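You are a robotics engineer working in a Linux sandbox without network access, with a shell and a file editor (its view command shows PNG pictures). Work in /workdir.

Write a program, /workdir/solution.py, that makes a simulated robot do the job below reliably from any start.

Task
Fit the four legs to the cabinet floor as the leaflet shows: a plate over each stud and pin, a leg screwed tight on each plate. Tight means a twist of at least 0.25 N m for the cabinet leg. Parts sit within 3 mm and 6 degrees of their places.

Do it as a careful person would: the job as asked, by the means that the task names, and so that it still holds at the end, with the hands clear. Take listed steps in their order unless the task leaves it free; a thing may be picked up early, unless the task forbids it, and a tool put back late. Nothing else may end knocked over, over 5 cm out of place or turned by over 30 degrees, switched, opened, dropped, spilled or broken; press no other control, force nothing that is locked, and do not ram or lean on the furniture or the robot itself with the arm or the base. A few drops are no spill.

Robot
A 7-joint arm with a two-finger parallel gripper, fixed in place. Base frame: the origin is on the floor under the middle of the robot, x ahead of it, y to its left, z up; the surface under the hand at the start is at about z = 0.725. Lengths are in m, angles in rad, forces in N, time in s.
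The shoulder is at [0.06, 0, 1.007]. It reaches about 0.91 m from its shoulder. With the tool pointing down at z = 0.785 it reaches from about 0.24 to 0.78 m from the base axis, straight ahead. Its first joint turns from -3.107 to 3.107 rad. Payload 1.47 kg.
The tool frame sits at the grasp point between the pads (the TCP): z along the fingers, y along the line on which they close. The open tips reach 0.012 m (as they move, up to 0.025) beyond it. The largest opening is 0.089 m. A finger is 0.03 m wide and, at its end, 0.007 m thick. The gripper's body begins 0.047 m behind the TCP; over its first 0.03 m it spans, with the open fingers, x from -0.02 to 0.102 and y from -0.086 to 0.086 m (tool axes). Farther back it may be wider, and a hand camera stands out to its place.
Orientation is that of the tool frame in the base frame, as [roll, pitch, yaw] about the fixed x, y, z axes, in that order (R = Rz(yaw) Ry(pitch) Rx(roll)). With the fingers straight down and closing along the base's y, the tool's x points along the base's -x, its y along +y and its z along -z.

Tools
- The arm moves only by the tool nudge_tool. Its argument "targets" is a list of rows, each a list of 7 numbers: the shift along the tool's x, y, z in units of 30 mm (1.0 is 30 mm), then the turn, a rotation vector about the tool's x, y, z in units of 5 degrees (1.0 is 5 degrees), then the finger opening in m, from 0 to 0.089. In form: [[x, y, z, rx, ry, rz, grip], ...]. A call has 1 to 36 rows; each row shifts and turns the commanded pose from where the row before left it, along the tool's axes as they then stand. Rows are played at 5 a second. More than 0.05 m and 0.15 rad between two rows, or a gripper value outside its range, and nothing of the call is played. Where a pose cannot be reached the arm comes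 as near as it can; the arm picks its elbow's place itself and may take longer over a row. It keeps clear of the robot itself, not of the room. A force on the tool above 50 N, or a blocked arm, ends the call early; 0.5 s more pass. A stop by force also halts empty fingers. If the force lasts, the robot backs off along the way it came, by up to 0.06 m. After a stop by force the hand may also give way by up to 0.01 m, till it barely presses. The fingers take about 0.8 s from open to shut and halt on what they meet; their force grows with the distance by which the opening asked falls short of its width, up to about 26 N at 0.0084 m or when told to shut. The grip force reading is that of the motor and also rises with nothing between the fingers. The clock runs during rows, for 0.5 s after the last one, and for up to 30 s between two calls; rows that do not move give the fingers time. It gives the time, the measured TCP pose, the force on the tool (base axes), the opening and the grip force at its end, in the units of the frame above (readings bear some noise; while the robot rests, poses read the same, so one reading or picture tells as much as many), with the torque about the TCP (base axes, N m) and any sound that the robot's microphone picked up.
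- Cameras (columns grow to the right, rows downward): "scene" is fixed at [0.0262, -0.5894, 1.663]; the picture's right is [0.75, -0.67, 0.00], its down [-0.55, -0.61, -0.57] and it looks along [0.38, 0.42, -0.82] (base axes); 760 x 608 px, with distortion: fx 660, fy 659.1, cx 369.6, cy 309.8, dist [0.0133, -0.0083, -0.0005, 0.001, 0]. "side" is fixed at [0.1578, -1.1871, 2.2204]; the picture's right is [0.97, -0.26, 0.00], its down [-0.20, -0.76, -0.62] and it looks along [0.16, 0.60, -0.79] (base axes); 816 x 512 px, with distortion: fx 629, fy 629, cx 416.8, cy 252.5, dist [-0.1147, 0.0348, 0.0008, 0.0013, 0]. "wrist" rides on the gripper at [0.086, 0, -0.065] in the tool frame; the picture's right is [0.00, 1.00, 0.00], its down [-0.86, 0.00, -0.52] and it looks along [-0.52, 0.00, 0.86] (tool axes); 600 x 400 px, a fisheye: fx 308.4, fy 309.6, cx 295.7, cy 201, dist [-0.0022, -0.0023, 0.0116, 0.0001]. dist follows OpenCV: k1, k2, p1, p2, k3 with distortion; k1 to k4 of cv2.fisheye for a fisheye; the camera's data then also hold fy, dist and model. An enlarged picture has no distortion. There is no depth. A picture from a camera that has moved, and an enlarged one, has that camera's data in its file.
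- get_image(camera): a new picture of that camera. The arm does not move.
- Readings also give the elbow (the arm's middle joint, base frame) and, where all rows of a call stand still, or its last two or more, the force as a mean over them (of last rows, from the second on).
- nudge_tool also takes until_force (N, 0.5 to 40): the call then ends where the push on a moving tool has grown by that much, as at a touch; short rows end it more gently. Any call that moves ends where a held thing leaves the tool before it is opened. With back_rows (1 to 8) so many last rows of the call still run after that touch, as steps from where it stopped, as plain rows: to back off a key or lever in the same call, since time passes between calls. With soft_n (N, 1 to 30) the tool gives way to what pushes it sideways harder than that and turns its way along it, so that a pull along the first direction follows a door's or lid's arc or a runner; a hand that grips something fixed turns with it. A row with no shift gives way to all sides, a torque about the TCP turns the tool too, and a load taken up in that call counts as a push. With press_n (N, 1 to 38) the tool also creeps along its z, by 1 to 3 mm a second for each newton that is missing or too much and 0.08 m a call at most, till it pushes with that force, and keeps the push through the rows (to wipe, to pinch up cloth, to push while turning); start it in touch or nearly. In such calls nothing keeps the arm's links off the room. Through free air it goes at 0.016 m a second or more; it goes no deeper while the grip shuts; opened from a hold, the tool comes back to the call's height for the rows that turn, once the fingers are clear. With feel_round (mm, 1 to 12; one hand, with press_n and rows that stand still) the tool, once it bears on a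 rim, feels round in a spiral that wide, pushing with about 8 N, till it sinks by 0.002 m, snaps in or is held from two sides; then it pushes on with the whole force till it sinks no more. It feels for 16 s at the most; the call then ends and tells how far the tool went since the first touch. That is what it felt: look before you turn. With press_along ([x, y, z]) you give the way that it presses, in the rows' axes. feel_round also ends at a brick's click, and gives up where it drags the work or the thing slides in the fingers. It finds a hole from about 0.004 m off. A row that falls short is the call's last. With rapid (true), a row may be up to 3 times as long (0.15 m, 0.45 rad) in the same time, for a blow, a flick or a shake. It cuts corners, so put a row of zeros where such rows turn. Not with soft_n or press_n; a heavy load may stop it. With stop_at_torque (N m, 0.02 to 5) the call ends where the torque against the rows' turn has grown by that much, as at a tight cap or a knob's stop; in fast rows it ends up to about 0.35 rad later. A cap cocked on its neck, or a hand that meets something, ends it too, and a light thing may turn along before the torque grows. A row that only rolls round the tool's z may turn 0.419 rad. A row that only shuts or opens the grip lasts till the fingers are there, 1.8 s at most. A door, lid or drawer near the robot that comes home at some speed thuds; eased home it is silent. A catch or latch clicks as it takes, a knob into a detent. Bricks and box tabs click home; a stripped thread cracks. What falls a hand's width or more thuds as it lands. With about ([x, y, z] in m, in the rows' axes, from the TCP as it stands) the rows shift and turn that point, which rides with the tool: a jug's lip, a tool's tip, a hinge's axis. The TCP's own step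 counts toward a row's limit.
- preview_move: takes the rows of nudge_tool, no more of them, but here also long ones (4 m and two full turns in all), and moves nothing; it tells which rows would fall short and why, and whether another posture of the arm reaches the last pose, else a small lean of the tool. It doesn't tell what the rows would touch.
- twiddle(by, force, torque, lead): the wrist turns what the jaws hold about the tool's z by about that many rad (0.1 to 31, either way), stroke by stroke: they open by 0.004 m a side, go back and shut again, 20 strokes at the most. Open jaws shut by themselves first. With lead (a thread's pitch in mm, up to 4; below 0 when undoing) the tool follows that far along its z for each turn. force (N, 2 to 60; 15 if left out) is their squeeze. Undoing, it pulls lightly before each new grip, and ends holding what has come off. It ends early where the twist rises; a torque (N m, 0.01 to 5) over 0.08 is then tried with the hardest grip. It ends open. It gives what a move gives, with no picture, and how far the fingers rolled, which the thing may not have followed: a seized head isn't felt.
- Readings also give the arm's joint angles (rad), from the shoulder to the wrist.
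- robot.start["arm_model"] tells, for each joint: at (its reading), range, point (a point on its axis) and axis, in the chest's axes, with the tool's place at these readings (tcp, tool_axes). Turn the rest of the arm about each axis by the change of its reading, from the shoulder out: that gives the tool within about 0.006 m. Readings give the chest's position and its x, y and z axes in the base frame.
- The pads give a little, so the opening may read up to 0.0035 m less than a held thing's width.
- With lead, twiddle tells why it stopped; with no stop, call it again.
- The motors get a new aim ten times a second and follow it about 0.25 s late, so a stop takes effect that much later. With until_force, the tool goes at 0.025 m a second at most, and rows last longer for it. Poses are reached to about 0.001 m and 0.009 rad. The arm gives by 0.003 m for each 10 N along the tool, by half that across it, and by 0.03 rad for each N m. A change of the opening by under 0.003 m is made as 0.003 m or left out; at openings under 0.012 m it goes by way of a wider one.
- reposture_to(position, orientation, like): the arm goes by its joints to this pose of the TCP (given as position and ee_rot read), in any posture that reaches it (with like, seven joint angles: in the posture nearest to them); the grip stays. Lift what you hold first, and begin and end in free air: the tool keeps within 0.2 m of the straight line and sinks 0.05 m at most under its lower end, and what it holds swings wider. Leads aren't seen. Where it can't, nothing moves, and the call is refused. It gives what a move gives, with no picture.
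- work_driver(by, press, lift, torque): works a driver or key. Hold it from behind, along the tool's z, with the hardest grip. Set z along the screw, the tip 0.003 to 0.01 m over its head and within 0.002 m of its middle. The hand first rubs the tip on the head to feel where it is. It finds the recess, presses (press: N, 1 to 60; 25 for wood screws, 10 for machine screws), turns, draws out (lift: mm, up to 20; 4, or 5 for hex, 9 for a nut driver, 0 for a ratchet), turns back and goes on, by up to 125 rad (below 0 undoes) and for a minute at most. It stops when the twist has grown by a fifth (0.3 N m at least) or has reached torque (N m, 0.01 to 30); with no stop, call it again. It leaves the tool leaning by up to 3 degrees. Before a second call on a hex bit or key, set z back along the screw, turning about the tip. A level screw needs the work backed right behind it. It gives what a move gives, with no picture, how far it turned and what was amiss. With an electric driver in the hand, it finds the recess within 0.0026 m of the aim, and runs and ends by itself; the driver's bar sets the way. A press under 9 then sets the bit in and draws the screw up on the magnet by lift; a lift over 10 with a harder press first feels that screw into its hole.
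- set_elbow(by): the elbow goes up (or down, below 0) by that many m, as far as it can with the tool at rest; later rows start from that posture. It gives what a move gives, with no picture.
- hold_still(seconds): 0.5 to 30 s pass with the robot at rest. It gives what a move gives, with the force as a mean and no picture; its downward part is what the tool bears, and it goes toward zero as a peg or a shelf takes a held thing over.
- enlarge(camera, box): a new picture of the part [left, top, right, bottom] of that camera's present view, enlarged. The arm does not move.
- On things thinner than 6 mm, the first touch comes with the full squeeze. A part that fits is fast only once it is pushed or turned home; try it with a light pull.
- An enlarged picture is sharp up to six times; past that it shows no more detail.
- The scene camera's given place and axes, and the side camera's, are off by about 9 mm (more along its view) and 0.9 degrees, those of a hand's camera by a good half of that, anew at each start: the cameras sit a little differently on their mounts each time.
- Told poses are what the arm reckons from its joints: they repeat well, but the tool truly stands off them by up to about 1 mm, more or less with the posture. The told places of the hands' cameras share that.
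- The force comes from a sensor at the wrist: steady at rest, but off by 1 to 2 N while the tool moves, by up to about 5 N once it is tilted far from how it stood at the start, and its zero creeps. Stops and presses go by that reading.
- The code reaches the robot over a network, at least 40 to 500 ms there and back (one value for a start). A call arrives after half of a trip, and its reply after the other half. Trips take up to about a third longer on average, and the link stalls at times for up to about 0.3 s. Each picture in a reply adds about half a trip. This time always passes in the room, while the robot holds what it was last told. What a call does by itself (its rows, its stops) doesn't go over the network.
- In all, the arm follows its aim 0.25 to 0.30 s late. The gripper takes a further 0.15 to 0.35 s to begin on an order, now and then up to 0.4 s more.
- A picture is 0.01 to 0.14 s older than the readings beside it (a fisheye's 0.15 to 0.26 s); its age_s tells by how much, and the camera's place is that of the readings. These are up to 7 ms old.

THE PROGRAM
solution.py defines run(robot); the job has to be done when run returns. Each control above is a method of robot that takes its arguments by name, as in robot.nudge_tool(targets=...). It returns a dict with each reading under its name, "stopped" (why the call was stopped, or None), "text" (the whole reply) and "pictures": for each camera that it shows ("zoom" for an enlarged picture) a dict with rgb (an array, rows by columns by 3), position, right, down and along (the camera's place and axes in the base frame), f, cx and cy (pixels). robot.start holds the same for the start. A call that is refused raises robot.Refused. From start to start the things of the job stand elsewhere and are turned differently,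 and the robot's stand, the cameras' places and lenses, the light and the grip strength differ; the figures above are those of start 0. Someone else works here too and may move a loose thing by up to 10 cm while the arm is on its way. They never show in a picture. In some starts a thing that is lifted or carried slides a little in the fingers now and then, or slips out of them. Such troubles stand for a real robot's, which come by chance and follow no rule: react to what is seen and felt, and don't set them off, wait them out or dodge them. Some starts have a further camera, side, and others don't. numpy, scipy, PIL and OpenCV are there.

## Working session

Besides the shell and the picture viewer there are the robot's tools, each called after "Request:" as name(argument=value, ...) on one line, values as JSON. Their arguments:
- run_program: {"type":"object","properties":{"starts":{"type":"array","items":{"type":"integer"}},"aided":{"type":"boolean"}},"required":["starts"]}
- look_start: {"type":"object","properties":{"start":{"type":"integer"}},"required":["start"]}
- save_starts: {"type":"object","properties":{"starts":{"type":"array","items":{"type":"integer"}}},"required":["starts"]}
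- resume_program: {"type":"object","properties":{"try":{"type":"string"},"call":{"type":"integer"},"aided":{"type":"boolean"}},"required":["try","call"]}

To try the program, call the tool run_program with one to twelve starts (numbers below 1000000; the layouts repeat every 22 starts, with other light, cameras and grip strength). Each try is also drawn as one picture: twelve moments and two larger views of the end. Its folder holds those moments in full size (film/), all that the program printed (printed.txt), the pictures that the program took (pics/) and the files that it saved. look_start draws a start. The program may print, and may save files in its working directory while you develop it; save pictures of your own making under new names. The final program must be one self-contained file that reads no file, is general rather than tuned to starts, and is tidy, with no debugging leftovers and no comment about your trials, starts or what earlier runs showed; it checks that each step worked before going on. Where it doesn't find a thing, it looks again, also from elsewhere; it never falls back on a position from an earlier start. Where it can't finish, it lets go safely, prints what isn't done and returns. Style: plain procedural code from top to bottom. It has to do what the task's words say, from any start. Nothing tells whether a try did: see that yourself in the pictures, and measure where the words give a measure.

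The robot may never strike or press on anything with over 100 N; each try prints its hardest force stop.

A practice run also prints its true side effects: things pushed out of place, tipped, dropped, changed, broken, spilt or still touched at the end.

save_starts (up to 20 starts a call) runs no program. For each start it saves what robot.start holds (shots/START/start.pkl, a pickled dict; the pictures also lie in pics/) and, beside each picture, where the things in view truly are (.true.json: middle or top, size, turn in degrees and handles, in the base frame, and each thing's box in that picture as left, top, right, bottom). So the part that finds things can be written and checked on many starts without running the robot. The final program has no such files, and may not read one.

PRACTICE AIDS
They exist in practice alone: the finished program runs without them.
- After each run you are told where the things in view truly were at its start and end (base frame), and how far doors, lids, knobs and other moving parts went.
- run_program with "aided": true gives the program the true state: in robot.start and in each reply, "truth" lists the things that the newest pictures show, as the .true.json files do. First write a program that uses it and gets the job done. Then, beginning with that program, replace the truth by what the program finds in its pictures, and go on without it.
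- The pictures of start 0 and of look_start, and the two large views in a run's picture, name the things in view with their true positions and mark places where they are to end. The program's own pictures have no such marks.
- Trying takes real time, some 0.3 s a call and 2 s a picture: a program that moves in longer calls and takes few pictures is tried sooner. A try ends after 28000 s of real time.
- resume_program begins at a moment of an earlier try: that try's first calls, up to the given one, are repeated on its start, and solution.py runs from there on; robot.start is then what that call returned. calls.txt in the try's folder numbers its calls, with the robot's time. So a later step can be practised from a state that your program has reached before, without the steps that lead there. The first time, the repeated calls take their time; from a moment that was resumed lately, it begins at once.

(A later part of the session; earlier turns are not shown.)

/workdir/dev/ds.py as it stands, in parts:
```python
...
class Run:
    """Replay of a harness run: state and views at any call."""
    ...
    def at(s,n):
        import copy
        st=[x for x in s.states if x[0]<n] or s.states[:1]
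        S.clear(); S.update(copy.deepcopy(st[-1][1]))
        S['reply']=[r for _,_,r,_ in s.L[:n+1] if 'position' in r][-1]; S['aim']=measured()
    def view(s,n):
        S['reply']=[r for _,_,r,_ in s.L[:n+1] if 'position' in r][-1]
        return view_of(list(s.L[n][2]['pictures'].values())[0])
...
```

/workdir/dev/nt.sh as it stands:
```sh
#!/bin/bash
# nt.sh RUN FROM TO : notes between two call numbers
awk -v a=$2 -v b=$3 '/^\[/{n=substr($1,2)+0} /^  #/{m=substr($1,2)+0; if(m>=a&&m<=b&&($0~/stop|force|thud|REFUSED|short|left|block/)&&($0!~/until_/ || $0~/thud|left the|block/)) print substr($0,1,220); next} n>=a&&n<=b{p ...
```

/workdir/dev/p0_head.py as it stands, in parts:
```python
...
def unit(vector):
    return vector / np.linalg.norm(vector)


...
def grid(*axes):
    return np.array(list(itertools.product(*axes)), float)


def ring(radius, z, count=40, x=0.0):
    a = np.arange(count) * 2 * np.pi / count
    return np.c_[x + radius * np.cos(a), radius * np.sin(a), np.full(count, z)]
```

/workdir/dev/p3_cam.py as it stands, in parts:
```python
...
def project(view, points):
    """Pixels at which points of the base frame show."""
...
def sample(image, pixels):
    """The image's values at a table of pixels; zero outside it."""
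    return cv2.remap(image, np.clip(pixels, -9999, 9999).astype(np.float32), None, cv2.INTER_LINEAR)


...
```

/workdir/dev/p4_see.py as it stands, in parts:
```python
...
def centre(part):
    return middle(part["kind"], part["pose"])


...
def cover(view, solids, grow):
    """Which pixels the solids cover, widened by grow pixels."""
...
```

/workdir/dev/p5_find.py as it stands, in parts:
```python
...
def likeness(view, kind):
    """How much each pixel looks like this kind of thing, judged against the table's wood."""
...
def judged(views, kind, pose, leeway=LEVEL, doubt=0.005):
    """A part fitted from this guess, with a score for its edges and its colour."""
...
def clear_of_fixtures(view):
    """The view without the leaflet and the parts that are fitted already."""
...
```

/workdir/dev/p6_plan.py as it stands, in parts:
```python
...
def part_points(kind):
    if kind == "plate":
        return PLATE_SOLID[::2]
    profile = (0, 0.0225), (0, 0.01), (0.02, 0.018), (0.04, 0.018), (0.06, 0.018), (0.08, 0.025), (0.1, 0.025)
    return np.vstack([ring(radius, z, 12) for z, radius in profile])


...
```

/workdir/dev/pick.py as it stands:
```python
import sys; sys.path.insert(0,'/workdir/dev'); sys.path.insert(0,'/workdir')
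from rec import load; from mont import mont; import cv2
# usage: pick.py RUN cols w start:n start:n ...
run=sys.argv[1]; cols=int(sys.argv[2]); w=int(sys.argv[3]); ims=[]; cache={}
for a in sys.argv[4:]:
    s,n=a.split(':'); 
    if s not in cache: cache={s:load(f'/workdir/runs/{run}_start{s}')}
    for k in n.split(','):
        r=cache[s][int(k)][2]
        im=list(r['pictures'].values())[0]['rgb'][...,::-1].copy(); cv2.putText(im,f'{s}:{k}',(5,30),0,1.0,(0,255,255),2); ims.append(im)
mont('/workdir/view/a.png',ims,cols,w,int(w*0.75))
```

```bash
cd /workdir/dev && export OMP_NUM_THREADS=1 OPENBLAS_NUM_THREADS=1 && cat > t_close.py <<'EOF'
from ds import *
import re
def rough_poses(views, kind, spot, count):
    images=[cv2.GaussianBlur(np.where(view["free"],likeness(view,kind),0.4).astype(np.float32),(0,0),view["f"]*0.006) for view in views]
    def alike(points):
        return np.prod([sample(image,project(view,points)) for view,image in zip(views,images)],0)
    span=np.arange(-0.06,0.061,0.004)
    for _ in range(2):
        points=spot+grid(span,span,span).reshape(len(span),-1,3)
        weight=alike(points)**4*(np.linalg.norm(points-spot,axis=2)<0.065)+1e-9
        spot=np.average(points.reshape(-1,3),0,weight.ravel())
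    attitudes=Rotation.random(3000,random_state=0).as_matrix()
    body=(part_points(kind)-MIDDLE[kind])*0.92
    score=alike(spot+body@attitudes.transpose(0,2,1)).mean(1)
    return [(spot-attitudes[i]@MIDDLE[kind],attitudes[i]) for i in np.argsort(-score)[:count]],spot
def cases(names):
    for name in names:
        R=Run(name)
        for m in re.finditer(r'\[(\d+) \d+s\] look_closer (\w+) \[(.*?)\] ax\[(.*?)\] s([\d.]+)',R.notes):
            n=int(m.group(1)); ids=[i for i in range(n-7,n+1) if R.L[i][0]=='enlarge'][-2:]
            yield R,name,n,m.group(2),np.array(m.group(3).split(),float)/1000,np.array(m.group(4).split(),float)/100,float(m.group(5)),ids
if __name__=='__main__':
  seen=set()
  for R,name,n,kind,spot,ax,s,ids in cases(sys.argv[1:]):
    key=(name,kind,tuple((spot/0.02).round()))
    if key in seen or len(ids)<2: continue
    seen.add(key); R.at(n); S['loose']=[]; V=[clear_of_fixtures(R.view(i)) for i in ids]
    T=[t for t in (R.L[ids[-1]][2].get('truth') or []) if kind in t['name'].split()[-1]]
    t=min(T,key=lambda t:gap(t['centre'],spot)) if T else None
    t0=time.time(); G,c=rough_poses(V,kind,spot+np.array([0.015,-0.015,0.01]),16)
    F=[judged(V,kind,g,ANY_WAY,0.006) for g in G]; b=max(F,key=lambda p:p['score']); k=0 if kind=='plate' else 2
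    each=[judged([v],kind,b['pose'],doubt=0.002)['score'] for v in V]
    print(name[-2:],n,kind,'true',t and (np.array(t['centre'])*1000).round(),t and t.get('tilt'),'old',(spot*1000).round(),ax.round(2),s,'| hull',(c*1000).round(),'new',(centre(b)*1000).round(),b['pose'][1][:,k].round(2),round(b['score'],2),np.round(each,2),sum(f['score']>b['score']-0.03 for f in F),f'{time.time()-t0:.1f}',flush=True)
EOF
python t_close.py 013_start13 013_start14 013_start16 013_start17 > /tmp/a.txt & python t_close.py 016_start18 016_start24 016_start27 016_start31 014_start15 > /tmp/b.txt; wait; cat /tmp/a.txt /tmp/b.txt | sed 's/  */ /g; s/\. / /g; s/\.\]/]/g'
```

```text
13 107 plate true [ 576 -178 741] 15 old [ 576 -178 741] [ 0.53 -0.82 -0.22] 0.63 | hull [ 573 -174 731] new [ 576 -178 740] [ 0.53 -0.82 -0.22] 0.61 [0.78 0.79] 1 1.4
13 401 leg true [458 338 758] 100 old [459 338 757] [ 0.07 0.98 -0.18] 0.69 | hull [458 337 750] new [459 338 757] [ 0.07 0.98 -0.18] 0.69 [0.68 0.72] 16 3.0
14 123 plate true [ 525 -259 731] 0 old [ 524 -261 731] [-0.46 -0.89 0 ] 0.45 | hull [ 528 -255 723] new [ 526 -255 725] [-0.22 -0.45 -0.87] 0.09 [0.05 0.15] 3 1.3
14 208 leg true [427 471 749] 88 old [427 470 749] [-0.4 0.92 0.04] 0.69 | hull [428 468 740] new [427 470 748] [-0.4 0.92 0.03] 0.75 [0.81 0.75] 15 3.2
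14 213 plate true [432 281 749] 0 old [432 280 749] [ 0.13 0.99 -0 ] 0.49 | hull [429 277 740] new [431 280 753] [ 0.17 0.98 -0.12] 0.24 [0.32 0.31] 1 1.5
14 280 plate true [393 262 749] 0 old [394 260 749] [ 0.47 0.88 -0 ] 0.46 | hull [392 259 741] new [393 260 749] [ 0.46 0.89 -0.02] 0.52 [0.72 0.6 ] 1 1.5
14 286 leg true [426 0 766] 87 old [425 -2 767] [-0.5 -0.87 0.04] 0.44 | hull [423 -3 763] new [425 -2 766] [-0.5 -0.86 0.08] 0.48 [0.63 0.56] 13 3.2
14 290 leg true [ 474 -454 749] 88 old [ 473 -455 749] [-0.09 -1 0.04] 0.47 | hull [ 472 -456 743] new [ 473 -454 748] [-0.09 -1 0.02] 0.44 [0.62 0.69] 13 2.8
14 298 leg true [ 736 -383 749] 88 old [ 732 -386 749] [ 0.77 -0.64 0.04] 0.51 | hull [ 738 -388 741] new [ 736 -388 745] [ 0.77 -0.64 0.03] 0.31 [0.38 0.61] 2 3.0
14 327 leg true [427 471 749] 88 old [426 471 749] [-0.39 0.92 0.04] 0.43 | hull [427 470 743] new [426 471 751] [-0.4 0.91 0.03] 0.43 [0.55 0.48] 15 3.0
14 364 leg true [524 21 766] 87 old [523 20 767] [0 1 0.04] 0.54 | hull [523 23 761] new [523 20 766] [0 1 0.04] 0.58 [0.63 0.65] 13 2.9
14 564 leg true [ 474 -454 749] 88 old [ 469 -456 749] [-0.1 -1 0.04] 0.53 | hull [ 472 -456 744] new [ 473 -455 750] [-0.1 -1 0.02] 0.35 [0.51 0.53] 12 2.6
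16 74 plate true [392 181 741] 15 old [392 181 743] [-0.28 0.93 -0.24] 0.48 | hull [393 177 733] new [395 172 727] [-0.3 -0.13 -0.95] 0.07 [0.02 0.15] 11 1.3
16 151 plate true [ 398 -358 745] 21 old [ 397 -359 744] [-0.09 -0.94 -0.33] 0.7 | hull [ 397 -353 734] new [ 397 -359 744] [-0.09 -0.94 -0.33] 0.68 [0.71 0.72] 1 1.3
16 354 leg true [ 342 -336 757] 99 old [ 341 -336 757] [-0.96 -0.26 -0.14] 0.73 | hull [ 336 -338 749] new [ 341 -336 757] [-0.96 -0.26 -0.14] 0.72 [0.68 0.79] 11 2.5
17 50 plate true [597 307 731] 0 old [597 307 731] [-0.81 0.59 0 ] 0.64 | hull [601 304 721] new [600 304 721] [-0.56 0.41 -0.72] 0.16 [0.15 0.19] 2 1.5
17 309 leg true [ 582 -253 748] 87 old [ 582 -253 749] [-0.94 -0.34 0.04] 0.68 | hull [ 583 -253 740] new [ 582 -253 748] [-0.94 -0.34 0.04] 0.7 [0.68 0.74] 16 2.9
18 257 leg true [ 467 -243 749] 88 old [ 468 -244 749] [-0.64 0.77 0.04] 0.64 | hull [ 469 -245 744] new [ 468 -244 749] [-0.65 0.76 0.03] 0.64 [0.7 0.69] 14 2.8
18 262 leg true [ 474 -388 749] 88 old [ 474 -388 749] [-0.98 0.18 0.04] 0.57 | hull [ 476 -389 742] new [ 474 -388 749] [-0.98 0.18 0.02] 0.6 [0.71 0.63] 12 2.9
18 266 leg true [425 536 749] 88 old [425 536 749] [-0.1 -0.99 0.04] 0.64 | hull [425 534 743] new [425 537 749] [-0.1 -0.99 0.03] 0.64 [0.76 0.65] 16 2.8
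18 270 leg true [560 612 749] 88 old [560 612 749] [-0.25 -0.97 0.04] 0.69 | hull [559 610 744] new [560 612 749] [-0.25 -0.97 0.04] 0.69 [0.79 0.66] 11 2.8
18 277 plate true [446 -85 766] 14 old [447 -85 766] [ 0.01 -0.97 -0.23] 0.61 | hull [448 -78 758] new [447 -80 760] [ 0.13 -0.66 -0.74] 0.14 [0.16 0.14] 3 1.5
24 74 plate true [564 229 749] 0 old [563 228 749] [ 0.35 0.94 -0 ] 0.63 | hull [563 224 740] new [562 226 741] [ 0.28 0.77 -0.58] 0.25 [0.29 0.22] 2 1.5
24 233 plate true [ 629 -247 739] 21 old [ 629 -248 731] [-0.98 -0.22 -0 ] 0.58 | hull [ 633 -248 724] new [ 629 -248 739] [-0.97 -0.24 -0.08] 0.65 [0.69 0.7 ] 1 1.6
24 393 leg true [ 387 -164 763] 107 old [ 386 -164 764] [-0.96 -0.03 -0.28] 0.66 | hull [ 374 -162 751] new [ 380 -163 746] [-0.66 -0.15 0.74] 0.14 [0.2 0.09] 6 2.8
27 453 leg true [587 143 763] 107 old [588 143 763] [-0.46 0.84 -0.31] 0.65 | hull [577 161 748] new [582 153 760] [-0.45 0.83 -0.32] 0.16 [0.26 0.24] 10 2.8
31 126 plate true [ 489 -165 749] 0 old [ 518 -166 749] [-0.02 -1 0 ] 0.33 | hull [ 497 -164 712] new [ 498 -165 733] [ 0.09 -0.94 0.33] 0.14 [0.18 0.1 ] 5 1.3
31 293 plate true [ 379 -162 766] 12 old [ 378 -163 766] [ 0.02 -0.98 -0.2 ] 0.65 | hull [ 378 -156 757] new [ 378 -158 759] [ 0.05 -0.63 -0.77] 0.11 [0.17 0.07] 1 1.4
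31 610 leg true [491 -76 766] 87 old [491 -76 767] [-0.42 0.91 0.04] 0.5 | hull [489 -73 756] new [491 -76 765] [-0.41 0.91 0.05] 0.58 [0.71 0.68] 13 3.0
15 73 plate true [405 -8 766] 28 old [406 -7 765] [ 0.03 -0.88 -0.48] 0.62 | hull [406 1 756] new [403 2 755] [ 0.3 -0.13 -0.95] 0.07 [0.12 0.03] 13 1.2
15 128 plate true [423 479 740] 15 old [424 481 741] [-0.66 0.72 -0.21] 0.65 | hull [428 476 730] new [427 477 732] [-0.44 0.53 -0.72] 0.14 [0.19 0.13] 2 1.3
15 371 leg true [ 510 -219 749] 88 old [ 506 -753 749] [0.99 0.12 0.04] 0.35 | hull [ 521 -760 748] new [ 510 -754 780] [-1 -0.03 -0.04] 0.12 [0.2 0.11] 8 2.9
15 442 leg true [548 17 811] 0 old [ 606 -749 749] [0.99 0.12 0.04] 0.32 | hull [ 597 -760 731] new [ 593 -756 758] [ 0.86 -0.04 -0.51] 0.12 [0.2 0.09] 11 2.7
15 530 leg true [394 512 775] 0 old [394 513 775] [ 0 -0 1] 0.43 | hull [394 512 787] new [394 513 775] [0 0.01 1 ] 0.48 [0.59 0.4 ] 9 2.6
15 535 leg true [394 393 811] 0 old [392 396 793] [0 0 1] 0.39 | hull [399 391 860] new [399 398 860] [0.36 0.42 0.83] 0.06 [0.08 0.03] 12 2.5
```

```bash
cd /workdir/dev && export OMP_NUM_THREADS=1 OPENBLAS_NUM_THREADS=1 && cat > t_close2.py <<'EOF'
from ds import *
from t_close import cases
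def patch_middle(views, kind, spot):
    for _ in range(3):
        middles=[]
        for view in views:
            ball=spot+0.06*Rotation.create_group("I").apply(unit(np.array([1,2,3.])))
            patch=cv2.moments(likeness(view,kind)**2*(cover(view,[ball],0)&view["free"]))
            middles.append(np.array([patch["m10"],patch["m01"]])/(patch["m00"]+1e-9))
        spot=least_squares(lambda p:np.r_[np.ravel([project(v,p)-m for v,m in zip(views,middles)]),(p-spot)*30],spot,x_scale=0.01).x
    return spot
def rough_poses(views, kind, spot, count):
    attitudes=Rotation.random(4000,random_state=0).as_matrix()
    points=spot+(part_points(kind)-MIDDLE[kind])@attitudes.transpose(0,2,1)
    ways=ring(1,0,16)[:,:2]; score=0
    for view in views:
        step=0.003*view["f"]/np.linalg.norm(spot-view["eye"][0])
        image=cv2.GaussianBlur(np.where(view["free"],likeness(view,kind),0.5).astype(np.float32),(0,0),step)
        pixels=project(view,points)
        edge=np.take_along_axis(pixels,(pixels@ways.T).argmax(1)[...,None],1)
        score=score+(sample(image,edge-step*ways)-sample(image,edge+step*ways)).mean(1)
    score[points[...,2].min(1)<TABLE_HEIGHT-0.01]=-9
    return [(spot-attitudes[i]@MIDDLE[kind],attitudes[i]) for i in np.argsort(-score)[:count]]
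if __name__=='__main__':
  seen=set()
  for R,name,n,kind,spot,ax,s,ids in cases(sys.argv[1:]):
    key=(name,kind,tuple((spot/0.02).round()))
    if key in seen or len(ids)<2: continue
    seen.add(key); R.at(n); S['loose']=[]; V=[clear_of_fixtures(R.view(i)) for i in ids]
    T=[t for t in (R.L[ids[-1]][2].get('truth') or []) if kind in t['name'].split()[-1]]
    t=min(T,key=lambda t:gap(t['centre'],spot)) if T else None
    t0=time.time(); c=patch_middle(V,kind,spot+np.array([0.015,-0.015,0.01])); G=rough_poses(V,kind,c,12)
    F=[judged(V,kind,g,ANY_WAY,0.008) for g in G]; b=max(F,key=lambda p:p['score']); k=0 if kind=='plate' else 2
    b=judged(V,kind,b['pose'],ANY_WAY,0.004); tc=np.array(t['centre'])
    print(name[-2:],n,kind,'tilt',t['tilt'],'old',((spot-tc)*1000).round(),s,'| mid',((c-tc)*1000).round(),'new',((centre(b)-tc)*1000).round(),round(np.degrees(np.arccos(min(1,ax@b['pose'][1][:,k])))),round(np.degrees(np.arccos(b['pose'][1][2,2]))),round(b['score'],2),sum(f['score']>b['score']-0.05 for f in F),f'{time.time()-t0:.1f}',flush=True)
EOF
python t_close2.py 013_start13 013_start14 013_start16 013_start17 > /tmp/a.txt & python t_close2.py 016_start18 016_start24 016_start27 016_start31 014_start15 > /tmp/b.txt; wait; cat /tmp/a.txt /tmp/b.txt | sed 's/  */ /g; s/\. / /g; s/\.\]/]/g'
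```

```text
13 107 plate tilt 15 old [ 0 0 -0] 0.63 | mid [-2 4 -1] new [ 0 -0 -0] 0 14 0.63 6 1.3
13 401 leg tilt 100 old [ 1 -0 -1] 0.69 | mid [ 0 1 -13] new [ 1 -0 -1] 0 100 0.68 5 2.3
14 123 plate tilt 0 old [-1 -2 0] 0.45 | mid [1 1 2] new [-1 -1 1] 1 2 0.44 5 1.2
14 208 leg tilt 88 old [-0 -2 -0] 0.69 | mid [-1 -1 0] new [-0 -1 -1] 1 88 0.74 5 2.3
14 213 plate tilt 0 old [-1 -1 0] 0.49 | mid [-2 -6 -2] new [-0 -1 0] 1 2 0.49 8 1.2
14 280 plate tilt 0 old [ 1 -2 0] 0.46 | mid [ 1 -6 -1] new [ 0 -2 1] 0 3 0.52 6 1.2
14 286 leg tilt 87 old [-1 -2 1] 0.44 | mid [-3 -4 -1] new [-1 -2 0] 2 86 0.47 3 2.3
14 290 leg tilt 88 old [-1 -1 -0] 0.47 | mid [-2 -1 2] new [-1 -0 -1] 2 89 0.44 7 2.1
14 298 leg tilt 88 old [-4 -3 -0] 0.51 | mid [ 3 -5 -3] new [ 1 -4 -2] 7 94 0.24 1 2.4
14 327 leg tilt 88 old [-1 -0 -0] 0.43 | mid [-1 1 4] new [-1 -1 2] 2 89 0.43 3 2.0
14 364 leg tilt 87 old [-1 -1 1] 0.54 | mid [-2 0 4] new [-1 -1 0] 2 88 0.58 4 2.2
14 564 leg tilt 88 old [-5 -2 -0] 0.53 | mid [-2 -1 4] new [-1 -1 1] 0 89 0.34 5 2.2
16 74 plate tilt 15 old [0 0 2] 0.48 | mid [ 2 -5 3] new [0 0 2] 1 15 0.49 4 0.9
16 151 plate tilt 21 old [-1 -1 -1] 0.7 | mid [-1 5 -1] new [-1 -1 -1] 0 20 0.7 2 1.0
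16 354 leg tilt 99 old [-1 -1 0] 0.73 | mid [-7 -2 -2] new [-1 -0 0] 178 84 0.27 9 1.6
17 50 plate tilt 0 old [-0 0 0] 0.64 | mid [ 3 -2 1] new [-0 0 -0] 2 1 0.66 7 1.2
17 309 leg tilt 87 old [0 0 1] 0.68 | mid [-1 -1 2] new [-0 -0 0] 2 88 0.7 9 2.2
18 257 leg tilt 88 old [ 1 -1 -0] 0.64 | mid [-0 0 5] new [ 1 -1 -0] 2 89 0.64 8 1.8
18 262 leg tilt 88 old [-0 -0 -0] 0.57 | mid [-1 -0 2] new [-0 -0 0] 2 89 0.6 9 1.7
18 266 leg tilt 88 old [ 0 0 -0] 0.64 | mid [-0 -1 1] new [ 0 1 -0] 1 88 0.64 7 1.9
18 270 leg tilt 88 old [-0 1 -0] 0.69 | mid [-1 -2 0] new [-0 0 -0] 1 88 0.7 7 2.1
18 277 plate tilt 14 old [ 1 -0 0] 0.61 | mid [1 3 2] new [ 1 -0 0] 1 14 0.61 5 1.1
24 74 plate tilt 0 old [-1 -1 0] 0.63 | mid [-0 -4 0] new [-1 -1 0] 1 1 0.63 5 0.9
24 233 plate tilt 21 old [-0 -2 -8] 0.58 | mid [ 2 -3 -6] new [-0 -1 -1] 5 19 0.52 0 0.9
24 393 leg tilt 107 old [-1 0 1] 0.66 | mid [-14 1 -13] new [-10 -0 -22] 170 83 0.13 5 1.6
27 453 leg tilt 107 old [1 0 0] 0.65 | mid [-9 13 -8] new [ 1 -0 0] 0 108 0.64 5 1.9
31 126 plate tilt 0 old [29 -1 0] 0.33 | mid [ 6 3 -39] new [ 9 0 -35] 18 133 0.11 4 0.9
31 293 plate tilt 12 old [-1 -1 -0] 0.65 | mid [-2 2 1] new [-1 -1 -0] 1 11 0.65 8 1.1
31 610 leg tilt 87 old [ 0 -0 1] 0.5 | mid [-3 6 -3] new [-0 -0 -1] 0 87 0.58 2 2.3
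15 73 plate tilt 28 old [ 1 1 -1] 0.62 | mid [0 6 0] new [ 1 1 -1] 1 29 0.62 5 1.1
15 128 plate tilt 15 old [1 2 1] 0.65 | mid [ 3 -2 3] new [1 2 1] 0 15 0.65 3 1.0
15 371 leg tilt 88 old [ -4 -534 -0] 0.35 | mid [ 4 -539 37] new [ 1 -536 24] 25 111 0.1 11 2.4
15 442 leg tilt 0 old [ 58 -766 -62] 0.32 | mid [ 61 -781 -104] new [ 43 -768 -38] 133 138 0.12 4 2.2
15 530 leg tilt 0 old [0 1 0] 0.43 | mid [-0 1 34] new [ 0 1 -0] 1 1 0.47 2 2.1
15 535 leg tilt 0 old [ -2 3 -18] 0.39 | mid [-3 14 80] new [-4 15 88] 20 20 0.08 9 2.1
```

```bash
cd /workdir && dev/nt.sh 016_start31 89 150 | grep -v "^ leg\|look_closer leg\|> take\|> get_clear\|feel_to\|look_in_hand" | cut -c1-140; grep -n "enlarge" runs/016_start31/calls.txt | awk -F: '$1>100 && $1<150{printf "%s ", $1}'; python dev/pick.py 016 4 400 31:124,126,128 24:393
```

```text
[89 195s] PRINT Trouble: practice: let go beside the stud.
[126 281s] look_closer plate [ 518.4 -165.8 749. ] ax[ -2.3 -100. 0. ] s0.33 z[ 0. 0. 100.]
[126 281s] survey panel [448.6 40.7 743. ] rv[-0. 0. 90.] leaflet [725. 7.5 725. ] rv[0. 0. 3.4]
 plate [ 639.1 -315. 731. ] ax[31.9 94.8 -0. ] s0.80
 plate [657.9 390.3 731. ] ax[-45. 89.3 -0. ] s0.57
 plate [ 518.4 -165.8 749. ] ax[ -2.3 -100. 0. ] s0.33
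[126 282s] next_move plate [ 518.4 -165.8 749. ] ax[ -2.3 -100. 0. ] s0.33 -> station 2 [ 520.5 -149.4 743. ] costs 0.4 0.4 w0.054 o0.078 z[
[128 287s] look_at_part None found 0.15
[128 287s] PRINT Trouble: a plate isn't where it was.
[148 333s] survey panel [450. 40.4 743. ] rv[-0. 0. 89.8] leaflet [725. 7.5 725. ] rv[0. 0. 3.4]
 plate [ 487.5 -168.1 749. ] ax[ 26.8 -96.4 0. ] s0.66
 plate [656.3 389.1 731. ] ax[-46.4 88.6 -0. ] s0.62
 plate [ 639.6 -317. 731. ] ax[30.8 95.1 -0. ] s0.58
[148 333s] next_move plate [ 487.5 -168.1 749. ] ax[ 26.8 -96.4 0. ] s0.66 -> lying [ 500.9 -250.4 725. ] costs 1.2 0.8 w0.054 o0.078 z[ -0.
122 126 Traceback (most recent call last):
  File "/workdir/dev/pick.py", line 10, in <module>
    im=list(r['pictures'].values())[0]['rgb'][...,::-1].copy(); cv2.putText(im,f'{s}:{k}',(5,30),0,1.0,(0,255,255),2); ims.append(im)
       ~~~~~~~~~~~~~~~~~~~~~~~~~~~~^^^
IndexError: list index out of range
```

View /workdir/view/a.png

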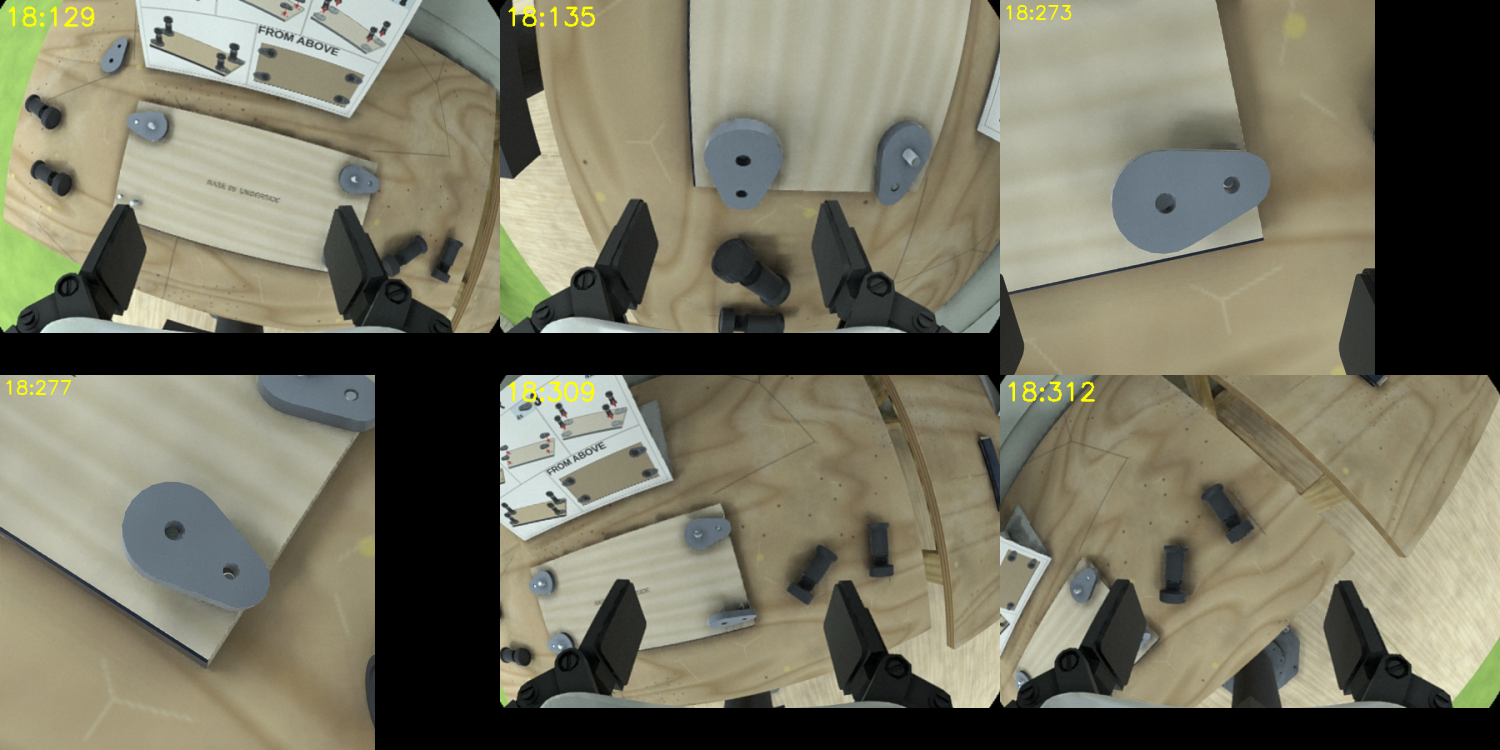

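```bash
cd /workdir && python dev/pick.py 016 4 360 31:122,126,128 24:393
```

```text
(no output)
```

View /workdir/view/a.png

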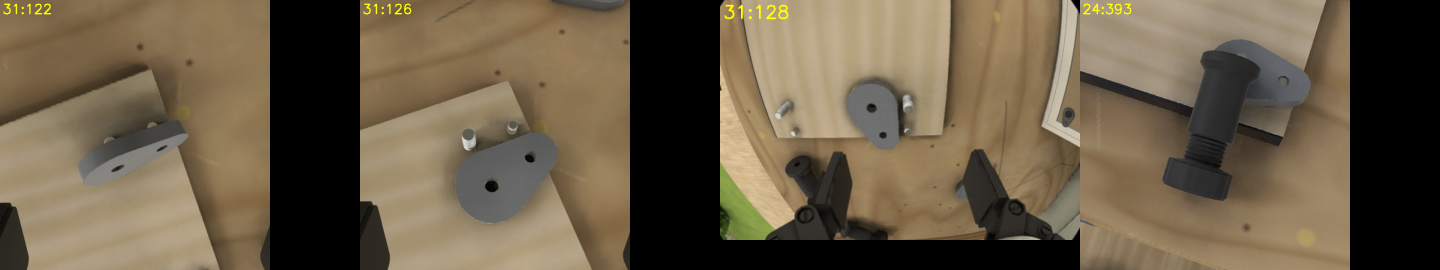

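```bash
cd /workdir && dev/nt.sh 016_start24 217 303 | grep -v "^ leg\|look_closer leg\|> take\|> get_clear\|feel_to\|look_in_hand" | cut -c1-150; grep -n "enlarge" runs/016_start24/calls.txt | awk -F: '$1>217 && $1<303{printf "%s ", $1}'
```

```text
[217 342s] PRINT Trouble: practice: let go beside the stud.
[233 376s] look_closer plate [ 628.8 -248.5 731. ] ax[-97.7 -21.5 -0. ] s0.58 z[ -0. -0. 100.]
[233 376s] survey panel [521.7 20.3 743. ] rv[-0. 0. 89.] leaflet [767.5 -27.5 725. ] rv[ 0. 0. -5.2]
 plate [ 628.8 -248.5 731. ] ax[-97.7 -21.5 -0. ] s0.58
[233 376s] next_move leg [ 590.6 -299.4 748.8] ax[ 96.3 -26.7 3.6] s0.72 -> lying [520.6 -29.4 765. ] costs 1.8 1.6 w0.035 o0.059 z[ 6.9 11.6 -99.1]
[236 382s] look_at_part leg [ 590.1 -299.7 748.8] ax[ 96.3 -26.8 3.6] s0.80 found 0.87
[241 387s] > set_down
[249 404s] next_move plate [ 628.8 -248.5 731. ] ax[-97.7 -21.5 -0. ] s0.58 -> lying [ 644.3 -278.5 725. ] costs 0.7 0.3 w0.054 o0.078 z[ 0. 0. -100.]
[251 406s] look_at_part None found 0.46
[251 406s] PRINT Trouble: a plate isn't where it was.
[285 488s] look_closer plate [ 627.6 -248. 731. ] ax[-97.1 -24. -0. ] s0.56 z[ -0. -0. 100.]
[285 488s] survey panel [521.4 21.7 743. ] rv[-0. 0. 88.9] leaflet [767.5 -25. 725. ] rv[ 0. 0. -5.2]
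 plate [ 627.6 -248. 731. ] ax[-97.1 -24. -0. ] s0.56
[285 489s] next_move plate [ 627.6 -248. 731. ] ax[-97.1 -24. -0. ] s0.56 -> lying [ 643.1 -278. 725. ] costs 0.9 0.4 w0.054 o0.078 z[ 0. 0. -100.]
[287 492s] look_at_part None found 0.47
[287 492s] PRINT Trouble: a plate isn't where it was.
[302 524s] look_closer plate [ 628.2 -247.8 736.7] ax[-96.7 -23.3 -10. ] s0.53 z[ -1.3 -34.8 93.7]
[302 524s] survey panel [521.1 21.2 743. ] rv[-0. -0. 89.] leaflet [767.5 -27.5 725. ] rv[ 0. 0. -5.2]
 plate [ 628.2 -247.8 736.7] ax[-96.7 -23.3 -10. ] s0.53
[302 524s] next_move plate [ 628.2 -247.8 736.7] ax[-96.7 -23.3 -10. ] s0.53 -> lying [ 605.9 -264.3 725. ] costs 1.8 0.6 w0.054 o0.078 z[-26.9 14.6 -
231 233 244 283 285 300 302 
```

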